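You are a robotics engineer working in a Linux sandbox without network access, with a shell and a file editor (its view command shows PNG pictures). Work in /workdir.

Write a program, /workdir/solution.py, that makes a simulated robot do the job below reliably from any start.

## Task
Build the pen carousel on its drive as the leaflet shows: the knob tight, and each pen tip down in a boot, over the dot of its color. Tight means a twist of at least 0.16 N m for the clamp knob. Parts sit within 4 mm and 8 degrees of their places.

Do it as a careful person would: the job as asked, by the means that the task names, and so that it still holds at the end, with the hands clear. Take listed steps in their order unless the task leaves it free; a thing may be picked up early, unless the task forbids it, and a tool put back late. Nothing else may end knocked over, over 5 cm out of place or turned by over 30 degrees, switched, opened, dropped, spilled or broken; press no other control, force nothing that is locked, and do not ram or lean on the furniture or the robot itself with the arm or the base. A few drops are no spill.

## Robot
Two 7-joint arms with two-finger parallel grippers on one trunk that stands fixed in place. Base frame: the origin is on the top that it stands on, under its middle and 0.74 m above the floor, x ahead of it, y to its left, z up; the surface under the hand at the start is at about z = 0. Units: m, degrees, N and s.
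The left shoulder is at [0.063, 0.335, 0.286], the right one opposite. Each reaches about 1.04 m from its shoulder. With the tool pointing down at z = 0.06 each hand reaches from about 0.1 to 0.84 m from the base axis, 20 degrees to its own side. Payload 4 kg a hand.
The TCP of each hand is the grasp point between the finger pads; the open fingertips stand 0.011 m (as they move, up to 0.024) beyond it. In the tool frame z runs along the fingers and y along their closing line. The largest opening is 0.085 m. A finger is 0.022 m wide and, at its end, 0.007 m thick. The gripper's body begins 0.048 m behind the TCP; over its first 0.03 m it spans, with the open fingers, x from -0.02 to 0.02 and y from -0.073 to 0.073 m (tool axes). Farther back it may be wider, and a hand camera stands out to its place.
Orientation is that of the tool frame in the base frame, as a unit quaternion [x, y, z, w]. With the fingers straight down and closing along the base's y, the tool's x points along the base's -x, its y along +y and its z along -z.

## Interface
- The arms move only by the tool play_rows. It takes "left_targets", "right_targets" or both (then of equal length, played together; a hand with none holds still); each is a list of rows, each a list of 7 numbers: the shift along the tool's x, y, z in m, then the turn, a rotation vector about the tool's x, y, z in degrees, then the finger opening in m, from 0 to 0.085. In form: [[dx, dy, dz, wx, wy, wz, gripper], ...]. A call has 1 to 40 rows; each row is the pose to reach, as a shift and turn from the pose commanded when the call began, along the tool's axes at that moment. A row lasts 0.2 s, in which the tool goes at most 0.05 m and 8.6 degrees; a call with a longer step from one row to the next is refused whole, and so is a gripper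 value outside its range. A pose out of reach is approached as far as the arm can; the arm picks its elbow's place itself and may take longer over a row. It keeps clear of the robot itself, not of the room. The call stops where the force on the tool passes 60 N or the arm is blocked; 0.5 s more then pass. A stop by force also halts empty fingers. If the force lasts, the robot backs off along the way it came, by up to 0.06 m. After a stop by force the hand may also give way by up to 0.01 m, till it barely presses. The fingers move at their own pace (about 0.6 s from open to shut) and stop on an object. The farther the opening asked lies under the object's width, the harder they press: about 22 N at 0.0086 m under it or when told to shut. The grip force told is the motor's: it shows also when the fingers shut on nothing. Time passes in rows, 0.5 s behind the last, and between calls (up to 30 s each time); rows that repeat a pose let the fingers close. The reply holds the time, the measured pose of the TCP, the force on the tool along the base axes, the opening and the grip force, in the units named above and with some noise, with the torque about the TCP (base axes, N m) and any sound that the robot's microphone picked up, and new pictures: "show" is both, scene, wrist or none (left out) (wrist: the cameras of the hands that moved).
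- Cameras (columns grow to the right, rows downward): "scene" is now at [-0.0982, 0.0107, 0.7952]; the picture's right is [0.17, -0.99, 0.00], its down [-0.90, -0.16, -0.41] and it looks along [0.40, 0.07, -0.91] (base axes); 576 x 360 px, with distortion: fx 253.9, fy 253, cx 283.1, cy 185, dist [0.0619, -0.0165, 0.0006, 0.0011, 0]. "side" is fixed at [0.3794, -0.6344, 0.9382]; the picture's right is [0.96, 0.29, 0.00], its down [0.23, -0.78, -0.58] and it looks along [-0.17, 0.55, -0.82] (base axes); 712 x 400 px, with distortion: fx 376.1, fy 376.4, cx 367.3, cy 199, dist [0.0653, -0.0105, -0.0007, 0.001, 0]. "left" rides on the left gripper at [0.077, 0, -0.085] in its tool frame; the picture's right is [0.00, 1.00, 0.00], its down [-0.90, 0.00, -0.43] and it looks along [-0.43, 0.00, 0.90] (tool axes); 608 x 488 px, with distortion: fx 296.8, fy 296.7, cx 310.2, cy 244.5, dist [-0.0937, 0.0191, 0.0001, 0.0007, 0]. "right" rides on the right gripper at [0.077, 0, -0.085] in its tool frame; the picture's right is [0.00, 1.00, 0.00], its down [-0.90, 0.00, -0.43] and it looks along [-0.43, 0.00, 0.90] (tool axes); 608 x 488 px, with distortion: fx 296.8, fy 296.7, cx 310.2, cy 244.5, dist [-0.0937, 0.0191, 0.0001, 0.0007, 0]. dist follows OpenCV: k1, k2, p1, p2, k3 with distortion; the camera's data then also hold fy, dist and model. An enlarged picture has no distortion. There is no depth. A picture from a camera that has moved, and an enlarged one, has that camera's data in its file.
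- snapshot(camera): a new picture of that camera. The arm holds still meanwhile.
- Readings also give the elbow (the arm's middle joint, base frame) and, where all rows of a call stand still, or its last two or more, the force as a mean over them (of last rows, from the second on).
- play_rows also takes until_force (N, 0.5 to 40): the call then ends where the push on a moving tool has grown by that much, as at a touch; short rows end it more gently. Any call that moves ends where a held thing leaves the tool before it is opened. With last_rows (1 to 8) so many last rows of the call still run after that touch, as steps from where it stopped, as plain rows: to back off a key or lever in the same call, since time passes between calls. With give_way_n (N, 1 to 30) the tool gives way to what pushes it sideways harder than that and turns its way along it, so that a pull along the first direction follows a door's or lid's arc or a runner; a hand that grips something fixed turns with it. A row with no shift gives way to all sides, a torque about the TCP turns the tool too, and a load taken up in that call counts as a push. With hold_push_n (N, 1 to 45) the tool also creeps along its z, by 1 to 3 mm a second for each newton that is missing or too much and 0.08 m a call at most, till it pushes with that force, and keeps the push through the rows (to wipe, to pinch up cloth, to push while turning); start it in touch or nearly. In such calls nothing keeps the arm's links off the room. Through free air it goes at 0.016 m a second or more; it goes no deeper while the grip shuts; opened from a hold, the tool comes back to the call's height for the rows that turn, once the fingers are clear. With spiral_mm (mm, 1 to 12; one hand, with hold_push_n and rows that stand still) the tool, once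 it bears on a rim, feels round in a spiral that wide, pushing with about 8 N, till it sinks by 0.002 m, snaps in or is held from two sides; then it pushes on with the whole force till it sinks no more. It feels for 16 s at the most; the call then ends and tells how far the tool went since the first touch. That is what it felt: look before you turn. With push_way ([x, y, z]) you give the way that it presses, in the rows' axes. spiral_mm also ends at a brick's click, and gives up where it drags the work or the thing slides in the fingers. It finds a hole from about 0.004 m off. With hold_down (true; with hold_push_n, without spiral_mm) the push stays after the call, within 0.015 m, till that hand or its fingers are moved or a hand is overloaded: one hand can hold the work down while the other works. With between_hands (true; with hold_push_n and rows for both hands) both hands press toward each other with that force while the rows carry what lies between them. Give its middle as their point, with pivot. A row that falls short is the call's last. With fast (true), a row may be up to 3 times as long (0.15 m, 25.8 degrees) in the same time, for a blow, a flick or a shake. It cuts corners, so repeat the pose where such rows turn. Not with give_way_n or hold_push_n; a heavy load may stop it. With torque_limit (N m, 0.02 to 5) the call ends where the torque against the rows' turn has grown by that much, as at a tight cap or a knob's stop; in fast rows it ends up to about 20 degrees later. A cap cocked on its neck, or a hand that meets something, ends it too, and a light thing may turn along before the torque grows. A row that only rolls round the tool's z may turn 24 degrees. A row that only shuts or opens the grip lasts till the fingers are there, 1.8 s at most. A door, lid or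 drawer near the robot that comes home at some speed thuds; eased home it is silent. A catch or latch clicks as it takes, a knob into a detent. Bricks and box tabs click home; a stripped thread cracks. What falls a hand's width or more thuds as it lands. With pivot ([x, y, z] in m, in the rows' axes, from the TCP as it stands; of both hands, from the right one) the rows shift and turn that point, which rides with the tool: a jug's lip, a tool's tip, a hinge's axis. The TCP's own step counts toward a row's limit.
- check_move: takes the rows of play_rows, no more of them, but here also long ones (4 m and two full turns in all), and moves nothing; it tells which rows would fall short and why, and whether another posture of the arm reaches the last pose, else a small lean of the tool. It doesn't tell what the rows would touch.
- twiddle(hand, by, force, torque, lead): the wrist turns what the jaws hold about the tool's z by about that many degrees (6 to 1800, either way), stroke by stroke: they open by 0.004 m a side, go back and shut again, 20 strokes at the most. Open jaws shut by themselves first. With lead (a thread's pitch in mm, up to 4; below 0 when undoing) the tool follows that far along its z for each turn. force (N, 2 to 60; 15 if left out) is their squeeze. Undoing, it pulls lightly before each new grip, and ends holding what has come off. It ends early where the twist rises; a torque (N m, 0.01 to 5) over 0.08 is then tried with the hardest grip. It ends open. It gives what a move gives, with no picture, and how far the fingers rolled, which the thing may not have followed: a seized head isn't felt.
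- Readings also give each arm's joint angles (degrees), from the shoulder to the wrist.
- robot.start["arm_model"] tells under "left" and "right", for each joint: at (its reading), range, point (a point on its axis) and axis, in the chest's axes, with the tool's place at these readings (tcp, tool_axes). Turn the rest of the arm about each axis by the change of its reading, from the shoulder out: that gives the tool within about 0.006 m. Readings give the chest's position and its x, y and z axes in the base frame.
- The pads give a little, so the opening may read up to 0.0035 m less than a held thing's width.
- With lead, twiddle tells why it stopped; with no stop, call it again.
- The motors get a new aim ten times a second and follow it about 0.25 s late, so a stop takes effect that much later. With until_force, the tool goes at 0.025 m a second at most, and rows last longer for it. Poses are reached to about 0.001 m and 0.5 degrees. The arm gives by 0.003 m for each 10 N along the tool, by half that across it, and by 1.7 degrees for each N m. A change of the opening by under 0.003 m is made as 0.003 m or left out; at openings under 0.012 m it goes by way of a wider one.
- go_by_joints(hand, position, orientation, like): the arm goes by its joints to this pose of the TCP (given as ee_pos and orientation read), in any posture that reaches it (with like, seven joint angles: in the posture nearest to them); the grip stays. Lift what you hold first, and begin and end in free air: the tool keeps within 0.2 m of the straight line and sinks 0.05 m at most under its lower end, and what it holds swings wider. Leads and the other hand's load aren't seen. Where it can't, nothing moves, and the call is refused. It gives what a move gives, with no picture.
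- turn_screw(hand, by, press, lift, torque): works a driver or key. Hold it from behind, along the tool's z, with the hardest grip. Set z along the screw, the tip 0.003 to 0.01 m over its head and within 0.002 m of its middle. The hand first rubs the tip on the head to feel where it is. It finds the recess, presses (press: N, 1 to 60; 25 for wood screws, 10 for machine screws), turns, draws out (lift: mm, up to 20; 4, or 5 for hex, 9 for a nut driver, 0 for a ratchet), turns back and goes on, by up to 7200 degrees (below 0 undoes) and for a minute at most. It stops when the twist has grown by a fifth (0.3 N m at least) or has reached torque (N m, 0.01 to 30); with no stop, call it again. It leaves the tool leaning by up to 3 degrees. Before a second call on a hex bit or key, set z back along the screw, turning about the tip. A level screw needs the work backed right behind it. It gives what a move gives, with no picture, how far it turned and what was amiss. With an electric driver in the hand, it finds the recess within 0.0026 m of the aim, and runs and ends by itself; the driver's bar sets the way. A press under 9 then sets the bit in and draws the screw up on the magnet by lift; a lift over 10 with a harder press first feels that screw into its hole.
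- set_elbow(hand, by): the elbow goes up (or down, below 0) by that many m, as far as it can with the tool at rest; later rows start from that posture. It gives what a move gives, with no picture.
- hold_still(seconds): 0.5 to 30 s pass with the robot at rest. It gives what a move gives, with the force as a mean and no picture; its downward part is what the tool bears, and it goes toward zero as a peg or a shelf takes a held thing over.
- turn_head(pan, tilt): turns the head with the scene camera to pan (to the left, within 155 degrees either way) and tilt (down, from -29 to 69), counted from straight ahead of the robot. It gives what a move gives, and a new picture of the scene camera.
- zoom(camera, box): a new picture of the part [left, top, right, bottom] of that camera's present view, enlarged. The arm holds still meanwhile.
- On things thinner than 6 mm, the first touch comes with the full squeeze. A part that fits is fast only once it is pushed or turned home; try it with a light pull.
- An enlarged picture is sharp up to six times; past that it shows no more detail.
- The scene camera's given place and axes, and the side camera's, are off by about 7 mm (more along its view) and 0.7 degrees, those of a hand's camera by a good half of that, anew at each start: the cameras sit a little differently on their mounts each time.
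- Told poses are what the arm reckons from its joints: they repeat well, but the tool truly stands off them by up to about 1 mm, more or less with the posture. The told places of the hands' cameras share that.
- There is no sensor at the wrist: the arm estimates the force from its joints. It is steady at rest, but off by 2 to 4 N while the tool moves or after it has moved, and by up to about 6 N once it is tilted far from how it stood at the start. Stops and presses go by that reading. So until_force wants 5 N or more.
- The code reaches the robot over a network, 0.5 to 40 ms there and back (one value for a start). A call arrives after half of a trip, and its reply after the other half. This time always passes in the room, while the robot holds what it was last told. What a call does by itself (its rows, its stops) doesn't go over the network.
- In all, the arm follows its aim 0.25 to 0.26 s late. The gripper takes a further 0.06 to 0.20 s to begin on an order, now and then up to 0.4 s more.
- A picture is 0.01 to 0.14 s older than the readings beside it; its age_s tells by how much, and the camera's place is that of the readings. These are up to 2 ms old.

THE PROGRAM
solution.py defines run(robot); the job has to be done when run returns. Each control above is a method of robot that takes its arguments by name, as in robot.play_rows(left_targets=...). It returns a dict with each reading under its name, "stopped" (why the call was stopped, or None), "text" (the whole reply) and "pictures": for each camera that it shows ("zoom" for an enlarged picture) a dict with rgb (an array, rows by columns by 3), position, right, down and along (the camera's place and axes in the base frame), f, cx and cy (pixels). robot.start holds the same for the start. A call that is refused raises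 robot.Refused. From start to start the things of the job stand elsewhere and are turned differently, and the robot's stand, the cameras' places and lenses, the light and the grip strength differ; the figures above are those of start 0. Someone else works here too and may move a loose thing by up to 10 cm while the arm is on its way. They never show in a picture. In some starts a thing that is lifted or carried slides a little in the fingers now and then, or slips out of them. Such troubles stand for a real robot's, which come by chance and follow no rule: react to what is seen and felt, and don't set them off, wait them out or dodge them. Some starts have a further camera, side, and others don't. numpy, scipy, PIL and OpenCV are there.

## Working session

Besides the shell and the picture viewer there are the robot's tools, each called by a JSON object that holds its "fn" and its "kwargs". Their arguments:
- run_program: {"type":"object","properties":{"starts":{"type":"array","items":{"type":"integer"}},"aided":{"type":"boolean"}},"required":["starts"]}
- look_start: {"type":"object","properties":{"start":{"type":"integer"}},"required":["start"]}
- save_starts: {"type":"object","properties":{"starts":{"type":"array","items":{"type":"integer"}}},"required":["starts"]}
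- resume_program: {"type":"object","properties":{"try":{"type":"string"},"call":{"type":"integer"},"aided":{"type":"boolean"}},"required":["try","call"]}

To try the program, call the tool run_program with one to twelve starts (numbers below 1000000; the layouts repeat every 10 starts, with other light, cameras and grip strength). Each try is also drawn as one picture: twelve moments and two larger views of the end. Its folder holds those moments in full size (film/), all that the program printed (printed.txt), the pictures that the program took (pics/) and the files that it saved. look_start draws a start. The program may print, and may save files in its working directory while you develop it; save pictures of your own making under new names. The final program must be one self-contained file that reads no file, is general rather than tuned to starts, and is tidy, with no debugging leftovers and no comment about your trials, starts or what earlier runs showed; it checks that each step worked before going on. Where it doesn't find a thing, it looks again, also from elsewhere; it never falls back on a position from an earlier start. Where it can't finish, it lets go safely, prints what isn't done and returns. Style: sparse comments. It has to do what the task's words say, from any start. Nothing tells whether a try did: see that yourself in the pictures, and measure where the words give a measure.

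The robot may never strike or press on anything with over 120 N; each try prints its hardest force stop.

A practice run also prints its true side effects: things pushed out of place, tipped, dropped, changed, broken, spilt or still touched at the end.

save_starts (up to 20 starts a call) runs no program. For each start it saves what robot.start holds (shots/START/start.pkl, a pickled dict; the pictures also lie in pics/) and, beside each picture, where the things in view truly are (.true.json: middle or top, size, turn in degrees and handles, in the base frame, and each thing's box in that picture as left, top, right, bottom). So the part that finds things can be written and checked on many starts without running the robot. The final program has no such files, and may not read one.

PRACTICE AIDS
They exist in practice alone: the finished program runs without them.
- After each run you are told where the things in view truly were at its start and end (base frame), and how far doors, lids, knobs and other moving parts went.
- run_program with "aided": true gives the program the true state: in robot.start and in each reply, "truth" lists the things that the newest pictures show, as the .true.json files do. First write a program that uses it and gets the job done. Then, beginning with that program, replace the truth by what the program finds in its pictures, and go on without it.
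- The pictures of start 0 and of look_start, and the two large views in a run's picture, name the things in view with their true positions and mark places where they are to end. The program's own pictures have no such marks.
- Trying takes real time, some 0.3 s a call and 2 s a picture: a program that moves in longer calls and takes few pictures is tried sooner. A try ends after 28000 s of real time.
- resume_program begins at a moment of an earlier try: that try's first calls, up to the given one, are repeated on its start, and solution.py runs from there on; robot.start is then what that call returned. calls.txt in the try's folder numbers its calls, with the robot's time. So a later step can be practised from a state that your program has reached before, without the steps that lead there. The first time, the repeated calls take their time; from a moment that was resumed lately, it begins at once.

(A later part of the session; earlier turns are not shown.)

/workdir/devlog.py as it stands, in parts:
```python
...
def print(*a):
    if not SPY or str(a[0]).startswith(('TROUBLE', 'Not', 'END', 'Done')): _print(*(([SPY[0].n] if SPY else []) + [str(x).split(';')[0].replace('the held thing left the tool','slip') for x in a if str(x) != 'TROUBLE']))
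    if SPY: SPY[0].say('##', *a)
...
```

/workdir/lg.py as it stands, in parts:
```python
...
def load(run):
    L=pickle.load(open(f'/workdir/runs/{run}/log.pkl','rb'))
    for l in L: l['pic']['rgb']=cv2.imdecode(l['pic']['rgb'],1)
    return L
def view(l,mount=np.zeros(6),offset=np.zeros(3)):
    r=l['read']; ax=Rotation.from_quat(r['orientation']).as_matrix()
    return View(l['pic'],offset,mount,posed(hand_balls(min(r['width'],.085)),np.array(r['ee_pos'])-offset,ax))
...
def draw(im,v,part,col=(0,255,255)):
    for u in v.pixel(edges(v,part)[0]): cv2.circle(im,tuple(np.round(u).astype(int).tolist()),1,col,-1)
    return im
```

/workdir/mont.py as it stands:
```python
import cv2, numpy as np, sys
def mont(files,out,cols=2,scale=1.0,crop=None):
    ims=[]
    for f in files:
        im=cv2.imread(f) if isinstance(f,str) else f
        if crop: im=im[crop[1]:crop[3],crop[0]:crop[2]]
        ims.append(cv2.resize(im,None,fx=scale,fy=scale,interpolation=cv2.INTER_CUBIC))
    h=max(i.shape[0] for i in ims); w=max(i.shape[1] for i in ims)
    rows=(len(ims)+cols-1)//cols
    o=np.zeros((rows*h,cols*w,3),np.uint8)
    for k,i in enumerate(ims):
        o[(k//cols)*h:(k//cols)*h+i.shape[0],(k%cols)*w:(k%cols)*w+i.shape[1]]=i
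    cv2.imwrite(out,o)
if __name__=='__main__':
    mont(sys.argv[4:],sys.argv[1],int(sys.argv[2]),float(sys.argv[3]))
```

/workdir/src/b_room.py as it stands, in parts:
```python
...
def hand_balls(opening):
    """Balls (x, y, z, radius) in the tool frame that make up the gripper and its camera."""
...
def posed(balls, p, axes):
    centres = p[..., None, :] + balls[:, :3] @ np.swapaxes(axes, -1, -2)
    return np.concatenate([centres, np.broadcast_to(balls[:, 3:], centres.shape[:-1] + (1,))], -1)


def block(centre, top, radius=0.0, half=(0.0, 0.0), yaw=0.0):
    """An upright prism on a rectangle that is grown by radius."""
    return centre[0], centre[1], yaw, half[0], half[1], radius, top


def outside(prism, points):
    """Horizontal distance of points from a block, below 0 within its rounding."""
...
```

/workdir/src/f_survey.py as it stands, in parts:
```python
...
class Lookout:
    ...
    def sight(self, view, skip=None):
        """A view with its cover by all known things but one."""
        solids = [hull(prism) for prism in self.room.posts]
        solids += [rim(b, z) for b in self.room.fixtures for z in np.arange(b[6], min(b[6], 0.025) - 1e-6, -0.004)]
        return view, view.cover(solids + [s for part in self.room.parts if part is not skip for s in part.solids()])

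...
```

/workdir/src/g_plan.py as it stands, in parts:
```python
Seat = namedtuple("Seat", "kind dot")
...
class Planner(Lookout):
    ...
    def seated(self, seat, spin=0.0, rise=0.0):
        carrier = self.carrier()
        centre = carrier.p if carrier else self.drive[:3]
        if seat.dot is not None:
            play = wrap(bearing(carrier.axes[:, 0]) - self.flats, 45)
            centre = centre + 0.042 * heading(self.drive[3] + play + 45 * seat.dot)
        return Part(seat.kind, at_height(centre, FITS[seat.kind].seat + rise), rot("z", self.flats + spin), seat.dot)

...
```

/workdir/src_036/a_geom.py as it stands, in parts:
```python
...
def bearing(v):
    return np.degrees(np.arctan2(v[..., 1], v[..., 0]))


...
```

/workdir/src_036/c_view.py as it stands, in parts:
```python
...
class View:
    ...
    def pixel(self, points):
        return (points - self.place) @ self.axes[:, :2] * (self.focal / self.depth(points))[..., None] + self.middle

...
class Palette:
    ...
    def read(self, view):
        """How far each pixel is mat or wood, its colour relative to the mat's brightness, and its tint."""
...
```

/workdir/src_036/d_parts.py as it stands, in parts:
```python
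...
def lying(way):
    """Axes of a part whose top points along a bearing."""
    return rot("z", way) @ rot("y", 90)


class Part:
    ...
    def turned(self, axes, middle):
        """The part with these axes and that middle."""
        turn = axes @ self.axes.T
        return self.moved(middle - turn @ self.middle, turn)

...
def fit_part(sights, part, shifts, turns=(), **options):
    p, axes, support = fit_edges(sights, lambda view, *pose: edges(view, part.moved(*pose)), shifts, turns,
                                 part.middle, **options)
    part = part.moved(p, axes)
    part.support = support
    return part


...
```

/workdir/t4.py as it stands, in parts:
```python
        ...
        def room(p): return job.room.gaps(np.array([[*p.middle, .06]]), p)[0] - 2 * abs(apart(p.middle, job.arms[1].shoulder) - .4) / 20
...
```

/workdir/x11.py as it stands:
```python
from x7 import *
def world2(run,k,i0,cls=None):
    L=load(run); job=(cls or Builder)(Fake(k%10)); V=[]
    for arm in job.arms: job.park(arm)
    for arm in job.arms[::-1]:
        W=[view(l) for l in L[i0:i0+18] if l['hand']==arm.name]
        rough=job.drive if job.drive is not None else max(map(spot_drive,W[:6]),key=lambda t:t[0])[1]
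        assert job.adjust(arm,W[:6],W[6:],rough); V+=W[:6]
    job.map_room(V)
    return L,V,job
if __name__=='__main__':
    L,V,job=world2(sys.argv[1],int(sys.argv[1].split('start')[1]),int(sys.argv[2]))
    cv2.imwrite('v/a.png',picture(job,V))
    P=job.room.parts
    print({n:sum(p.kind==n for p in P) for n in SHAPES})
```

{"fn": "run_program", "kwargs": {"starts": [20], "aided": true}}

```text
start 20: the program ran to its end; ended at 105 s after 54 calls; force stops 0; side effects: none; picture: runs/040_start20/film.png
truly, at the start (base frame, m): carousel wheel middle [0.402, 0.28, 0.012], turned -96.0 degrees; rubber boot middle [0.392, -0.106, 0.01], turned -179.0 degrees; rubber boot middle [0.278, 0.223, 0.01], turned 129.0 degrees; rubber boot middle [0.204, 0.172, 0.01], turned 59.0 degrees; rubber boot middle [0.088, 0.145, 0.01], turned 167.0 degrees; rubber boot middle [0.504, -0.044, 0.01], turned -12.0 degrees; rubber boot middle [0.363, 0.143, 0.01], turned -75.0 degrees; rubber boot middle [0.26, 0.283, 0.01], turned -19.0 degrees; rubber boot middle [0.205, 0.334, 0.01], turned 7.0 degrees; spacer sleeve middle [0.408, -0.165, 0.009], turned -179.0 degrees; pen guide middle [0.502, -0.292, 0.01], turned 74.0 degrees; black plotter pen middle [0.303, -0.112, 0.007], turned -82.0 degrees; red plotter pen middle [0.095, -0.148, 0.008], turned 164.0 degrees; green plotter pen middle [0.293, -0.089, 0.007], turned -123.0 degrees; blue plotter pen middle [0.215, 0.068, 0.008], turned 151.0 degrees; purple plotter pen middle [0.141, 0.033, 0.008], turned 95.0 degrees
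truly, at the end (base frame, m): carousel wheel middle [0.402, 0.28, 0.012], turned -96.0 degrees; rubber boot middle [0.392, -0.106, 0.01], turned -179.0 degrees; rubber boot middle [0.278, 0.223, 0.01], turned 129.0 degrees; rubber boot middle [0.204, 0.172, 0.01], turned 59.0 degrees; rubber boot middle [0.088, 0.145, 0.01], turned 167.0 degrees; rubber boot middle [0.504, -0.044, 0.01], turned -12.0 degrees; rubber boot middle [0.363, 0.143, 0.01], turned -75.0 degrees; rubber boot middle [0.26, 0.283, 0.01], turned -19.0 degrees; rubber boot middle [0.205, 0.334, 0.01], turned 7.0 degrees; spacer sleeve middle [0.408, -0.165, 0.009], turned -179.0 degrees; pen guide middle [0.502, -0.292, 0.01], turned 74.0 degrees; black plotter pen middle [0.303, -0.112, 0.007], turned -82.0 degrees; red plotter pen middle [0.095, -0.148, 0.008], turned 164.0 degrees; green plotter pen middle [0.293, -0.089, 0.007], turned -123.0 degrees; blue plotter pen middle [0.215, 0.068, 0.008], turned 151.0 degrees; purple plotter pen middle [0.141, 0.033, 0.008], turned 95.0 degrees
```

```bash
cd /workdir && tail -15 runs/040_start20/trace.txt | sed 's/  */ /g' | cut -c1-330; grep go_b runs/039_start20/trace.txt | tail -32 | cut -c1-100 | sed 's/  */ /g' | head -16
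```

```text
## cal left [0.3151 0.0252 0.0263 0.0598] [-0.0016 0.0011 0.0024 -0.0076 -0.0017 -0.0055] 40 0.1
41 go_b l 101+17.7 [ 0.0912 -0.0959 0.0887] q [ 71 59 -2 69 -18 93 -22] F [-0.6, -0.8, 0.2] w 0.0851 0.1 
42 play l 102+1.0 [ 0.0496 -0.0541 0.0638] q [ 73 57 -3 82 -19 82 -21] F [2.0, 0.0, 0.9] w 0.0275 0.1 (2, [-23.7, -0.4, 59.0, 28.0]) 
## P [0, 0, -0.035] left hand would fall short: row 2, 3, 4, 5, 6, 7, 8 (row 2: the arm would meet the robot's body; short by 0.005 m and 0.0 degrees; another posture of the arm reaches the last pose)
## P [0.02, 0, -0.035] every row is in reach
## P [0, -0.02, -0.035] left hand would fall short: row 2 (row 2: the arm would meet the robot's body; short by 0.004 m and 0.0 degrees; another posture of the arm reaches the last pose)
## P [0.02, 0.02, -0.035] left hand would fall short: row 2, 3, 4, 5, 6, 7, 8 (row 2: the arm would meet the robot's body; short by 0.006 m and 0.0 degrees; another posture of the arm reaches the last pose)
## P [-0.02, -0.02, -0.035] left hand would fall short: row 2, 3, 4, 5, 6, 7, 8 (row 2: the arm would meet the robot's body; short by 0.008 m and 0.0 degrees; another posture of the arm reaches the last pose)
## P [-0.02, 0.02, 0] left hand would fall short: row 2, 3, 4, 5, 6, 7, 8 (row 2: the arm would meet the robot's body; short by 0.004 m and 0.0 degrees; no clear posture reaches the last pose from here)
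## P [0.04, -0.04, -0.035] every row is in reach
43 play l 103+1.0 [ 0.0498 -0.0541 0.0605] q [ 73 57 -3 82 -19 82 -21] F [0.6, 1.3, 1.0] w 0.0275 0.0 (6, [21.2, 0.0, 21.2, 28.0]) {'until_force': 10} left hand out of reach, approached as far as the arm can: row 2 (row 2: the arm would meet the robot's body; short by 0.007 m and 0.0 degrees)
## P [0, 0, -0.01] left hand would fall short: row 3, 4, 5, 6, 7, 8 (row 3: the arm would meet the robot's body; short by 0.004 m and 0.0 degrees; no clear posture reaches the last pose from here; it does with the tool turned by [-21.0, -21.0, 0.0] degrees about the base axes)
44 play l 104+0.7 [ 0.05 -0.0542 0.0631] q [ 73 57 -3 82 -19 82 -21] F [-0.5, -0.1, -1.2] w 0.0275 0.0 (1, [-2.2, 0.1, -2.1, 28.0]) 
45 play l 104+0.7 [ 0.0498 -0.0539 0.061 ] q [ 73 57 -3 82 -19 82 -21] F [-0.6, 0.2, -0.6] w 0.0275 0.1 (1, [21.3, 0.1, 21.2, 28.0]) left hand out of reach, approached as far as the arm can: row 1 (row 1: the arm would meet the robot's body; short by 0.028 m and 0.0 degrees)
46 play l 105+0.7 [ 0.0498 -0.0543 0.0632] q [ 73 57 -3 82 -19 82 -21] F [1.3, 0.7, 1.1] w 0.0275 0.1 (1, [-1.7, 0.3, -1.8, 28.0]) 
29 go_b l 61+3.4 [0.17 0.08 0.34] q [ 52 -1 -5 102 -8 84 -56] F [0.9, 1.4, 0.4] w 0.0851 0.1 
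31 go_b l 63+1.3 [0.2901 0.0804 0.34 ] q [ 46 4 -1 96 0 80 -47] F [-1.2, -1.0, -0.3] w 0.085
33 go_b l 64+1.6 [0.4301 0.0799 0.3402] q [ 33 19 -1 78 0 84 -34] F [-0.4, 3.0, -0.3] w 0.0851
35 go_b l 72+8.2 [0.339 0.0425 0.1605] q [ 45 23 -1 108 1 50 94] F [1.0, 1.4, 0.7] w 0.0851 0
37 go_b l 78+5.0 [0.3017 0.0492 0.1899] q [ 50 16 0 111 0 53 11] F [-0.6, 0.6, 0.1] w 0.0851 
39 go_b l 84+6.0 [0.2932 0.0044 0.1701] q [ 56 22 2 107 -1 51 -93] F [-0.9, 0.3, 0.1] w 0.0851 
41 go_b l 101+17.9 [0.3589 0.3318 0.4002] q [11 -2 11 92 0 91 0] F [0.8, 1.5, 0.1] w 0.0851 0.0 
42 go_b r 105+3.4 [0.1499 0.0003 0.1298] q [ 46 40 -1 105 -32 72 -26] F [0.6, -0.2, 0.8] w 0.0851
43 go_b r 114+9.2 [ 0.1498 -0.0001 0.1301] q [ 26 45 -32 104 -15 64 135] F [0.7, 0.9, 1.5] w 0.08
44 go_b r 116+1.7 [ 0.1497 -0.0001 0.1298] q [ 30 36 -34 110 -8 54 125] F [0.3, 1.4, 1.2] w 0.08
45 go_b r 125+9.6 [ 0.1502 -0. 0.1301] q [ 59 26 0 115 -22 52 -43] F [1.3, 1.2, 0.8] w 0.08
46 go_b r 131+6.1 [0.1498 0.0004 0.1299] q [ 52 31 -2 111 -26 60 54] F [-0.5, 0.4, 1.8] w 0.0851
47 go_b r 139+7.7 [0.1498 0.0003 0.1301] q [ 74 20 0 121 0 40 -74] F [0.1, 1.3, 0.8] w 0.0851 
48 go_b r 144+4.4 [0.0857 0.1228 0.1296] q [ 68 63 -21 55 -3 104 -30] F [-0.5, 0.6, 0.7] w 0.0851
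49 go_b r 147+3.4 [0.0859 0.1244 0.1867] q [ 68 60 -23 52 -2 110 13] F [0.7, -0.3, 1.2] w 0.0851
50 go_b r 154+7.5 [0.086 0.1227 0.1301] q [ 67 64 -26 55 1 104 148] F [-0.7, 0.7, 0.7] w 0.0851
```

```bash
cd /workdir && cat > r6.py <<'E'
from lg import *
import itertools
D=pickle.load(open('runs/039_start20/guard.pkl','rb'))
def gap(c,p,ax,R,top):
    b=posed(hand_balls(.085),p,ax); return (np.hypot(np.maximum(outside(block(c,top,R),b),0),np.maximum(b[:,2]-top,0))-b[:,3]).min()
for key,g in itertools.groupby(D,key=lambda d:(d[0],)+d[2:6]):
    g=list(g); print(*key,' | '.join(' '.join('%3d'%(1000*gap(d[1],d[10][max(d[11]-1,0)],d[6],.046,.33 if key[0]!='mast' else .04)) if d[12].startswith('the arm') and d[11] else '  -' for d in g[i:i+7]) for i in (0,7)))
E
python3 r6.py
```

```text
mast 0 0 45 0   9   6   7   8   7   6   9 |   9   9   9  10   9   9   9
mast 0 180 -45 0   9   6   7   8   7   6   9 |  11   9   9  10   9   9   9
mast 0 180 -30 0   5   7   7   8   7   7   5 |  11  10   9  12   9  10  11
mast 0 0 20 0   7   4   4   8   4   4   7 |  11  10  11  10  11  10  11
mast 0 90 0 30   -   9   9   9   9   9   - |   -   -  32  32  32   -   -
mast 0 0 0 0   5   3   5  27   5   3   5 |  11  11  12  24  12  11  11
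mast 55 0 45 0   9   6   7   8   7   -   - |   9   9   9  10   9   -   -
mast 55 180 -45 0   9   6   7   8   7   -   - |  11   9   9  10   9   -   -
mast 55 180 -30 0   5   7   7   8   7   -   - |  11  10  11  15  11   -   -
mast 55 0 20 0   7   4   4   8   4   -   - |  11  10   9  12   9   -   -
mast 55 90 0 30   -   9   9   9   9   -   - |   -   -  32  32  32   -   -
mast 55 0 0 0   5   3   5  27   9   3   3 |  11  11  10  26  15  11  10
own 0 0 45 0  11   6   7  10   7   6   6 |  14  14  11  13  11  10   9
own 0 180 -45 0   9   6   7  -3   7   6   6 |  14  14  11   0  15  10   9
own 0 180 -30 0   -   -   0  -5   -   -   - |   -   -   0   -  -3   -   -
own 0 0 20 0   -   -   -   -   -   -   - |   -   -   -   -   -   -   -
own 0 90 0 30   -   8   4   4   4   -   - |   -   8   4   4   4   -   -
other -50 0 45 0   3   3   7  10   3   6   9 |   6   6  11  13   7  10  14
other -50 180 -45 0   3   3   7  -3   3   6  11 |   6   6  11  -3   7  10  14
other -50 180 -30 0  -2  -1  -6  -9  -3   2   5 |  -2   0  -6  -9  -3   2  12
other -50 0 20 0   1   4   9   7   9   4   4 |   1   7   9   7   9  11   4
other -50 90 0 30  -1   0   0   4   4   8  16 |  -1   0   0   4   4   8  16
other -50 0 0 0   4   1   4   1   4  11   7 |   4   3   4   1   4  11   7
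```

```bash
cd /workdir && cat > r7.py <<'E'
from x11 import *
import io,contextlib
run='038_start27'
T=open(f'runs/{run}/trace.txt').read().split('\n'); cal=[i for i,l in enumerate(T) if l.startswith('## cal right')][-1]; i0=int(T[cal-1].split('#')[-1])-8
with contextlib.redirect_stdout(io.StringIO()): L,V,job=world2(run,27,i0)
job.room.parts=[]
for seat in [Seat('wheel',None)]+[Seat('boot',d) for d in range(8)]+[Seat(k,None) for k in ('sleeve','guide')]:
    x=job.seated(seat); x.fitted=True; job.room.parts.append(x)
def vw(i):
    arm=job.arms[L[i]['hand']=='right']; v=view(L[i],arm.mount,arm.offset); v.palette=arm.palette; return v
if __name__=='__main__':
    ims=[]; knob=job.seated(Seat('knob',None))
    for idx,part in (((115,116,117),knob),((113,),knob),((110,),Part('knob',[0,0,0],np.eye(3)).turned(lying(bearing(np.array([-.51,-.86]))),np.array([.3846,.0799,.0159]))),((100,101,102),Part('knob',[.0862,.2734,0],np.eye(3)))):
        S=[job.sight(vw(i)) for i in idx]; f=fit_part(S,part,np.eye(3),part.axes.T[:2]); print(idx,f.p,f.axes[:,2],f.support)
        for v,_ in S:
            im=bgr(v,.5); draw(im,v,f); c=v.pixel(f.middle).astype(int); ims.append(cv2.resize(cv2.getRectSubPix(im,(220,220),tuple(c.tolist())),(380,380)))
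    mont(ims,'v/a.png',4)
E
python3 r7.py
```

```text
(115, 116, 117) [ 0.2666 -0.0742  0.0954] [-0.0064 -0.0023  1.    ] 0.8310593962669373
(113,) [ 0.2598 -0.0767  0.0941] [-0.0228 -0.1072  0.994 ] 0.5370122194290161
(110,) [0.3913 0.0905 0.0135] [-0.5243 -0.8515  0.0091] 0.7533932328224182
(100, 101, 102) [ 0.0865  0.2737 -0.0013] [-0.0303 -0.0191  0.9994] 0.7564009428024292
```

View /workdir/v/a.png

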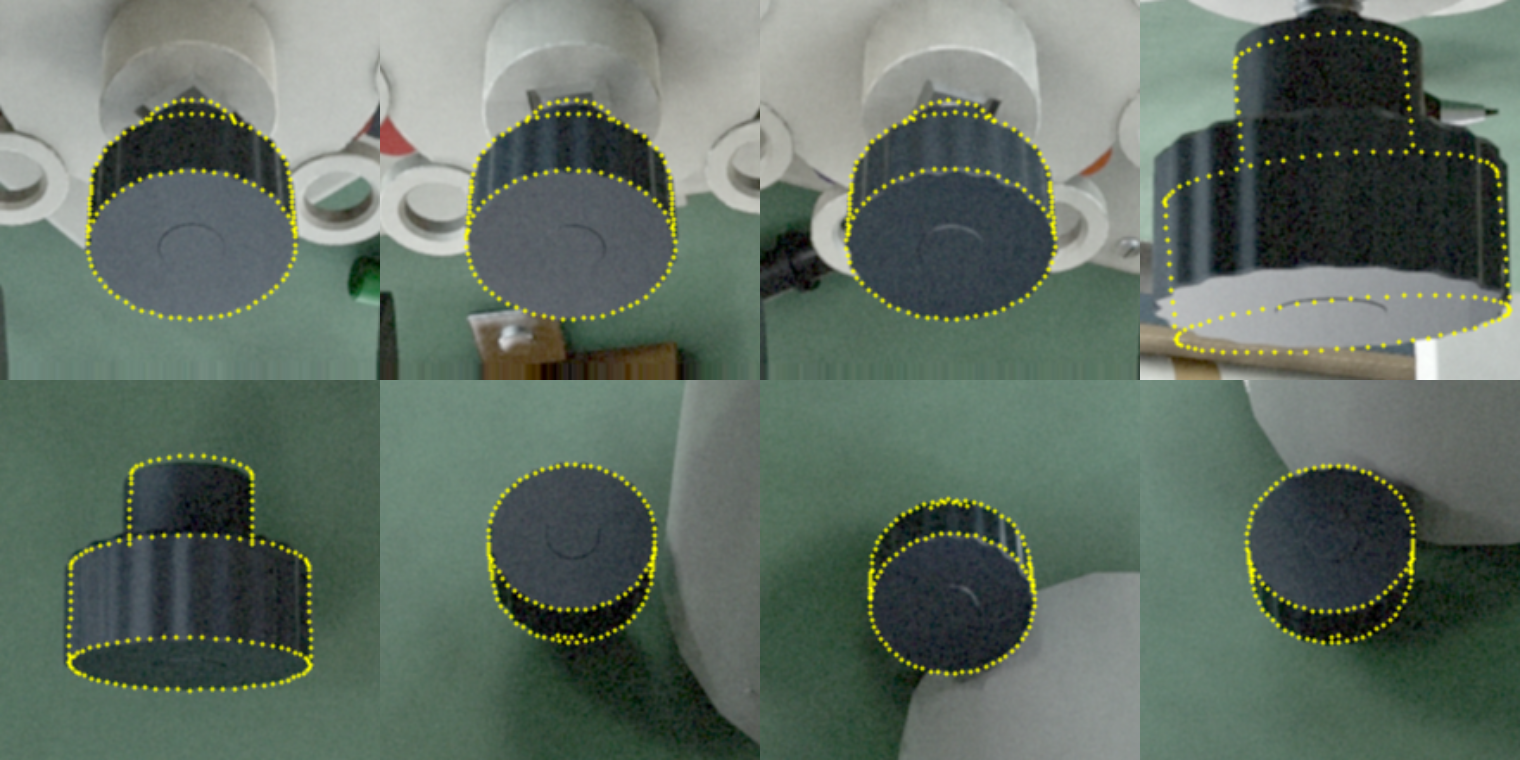

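```bash
cd /workdir && ls && cat mk.sh final.sh && wc -l src/*
```

```text
__pycache__
base.py
cal011.pkl
cal1.py
cal5.npy
dev.py
devlog.py
final.sh
g1.py
g2.py
g3.py
g4.py
g5.py
k0.py
lg.py
m1.py
meas.py
mk.sh
mont.py
p1.py
p2.py
pics
q1.py
q10.py
q11.py
q12.py
q13.py
q14.py
q15.py
q16.py
q17.py
q18.py
q19.py
q2.py
q20.py
q21.py
q22.py
q23.py
q24.py
q25.py
q26.py
q27.py
q28.py
q29.py
q3.py
q30.py
q31.py
q32.py
q33.py
q34.py
q35.py
q36.py
q4.py
q5.py
q6.py
q7.py
q8.py
q9.py
r1.py
r2.py
r3.py
r4.py
r5.py
r6.py
r7.py
runs
s1.py
shots
sim.py
solution.py
src
src_036
src_ctx10
src_ctx3
src_ctx5
src_ctx6
src_ctx7
src_ctx8
src_ctx9
src_pre_tidy
start0
t1.py
t10.py
t11.py
t12.py
t13.py
t2.py
t3.py
t4.py
t5.py
t6.py
t7.py
t8.py
t9.py
tr.sh
v
x1.py
x10.py
x11.py
x2.py
x3.py
x4.py
x5.py
x6.py
x7.py
x8.py
x9.py
y1.py
y2.py
y3.py
y4.py
y5.py
z1.py
z10.py
z11.py
z12.py
z2.py
z3.py
z4.py
z5.py
z6.py
z7.py
z8.py
z9.py
#!/bin/sh
cat src/*.py devlog.py ${1:-t3.py} > solution.py && python -m py_compile solution.py
#!/bin/sh
cat src/*.py | grep -v '# DEV$' > solution.py && python -m py_compile solution.py && wc solution.py
   115 src/a_geom.py
    92 src/b_room.py
   205 src/c_view.py
   423 src/d_parts.py
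   226 src/e_arm.py
   292 src/f_survey.py
   252 src/g_plan.py
   402 src/h_job.py
  2007 total
```

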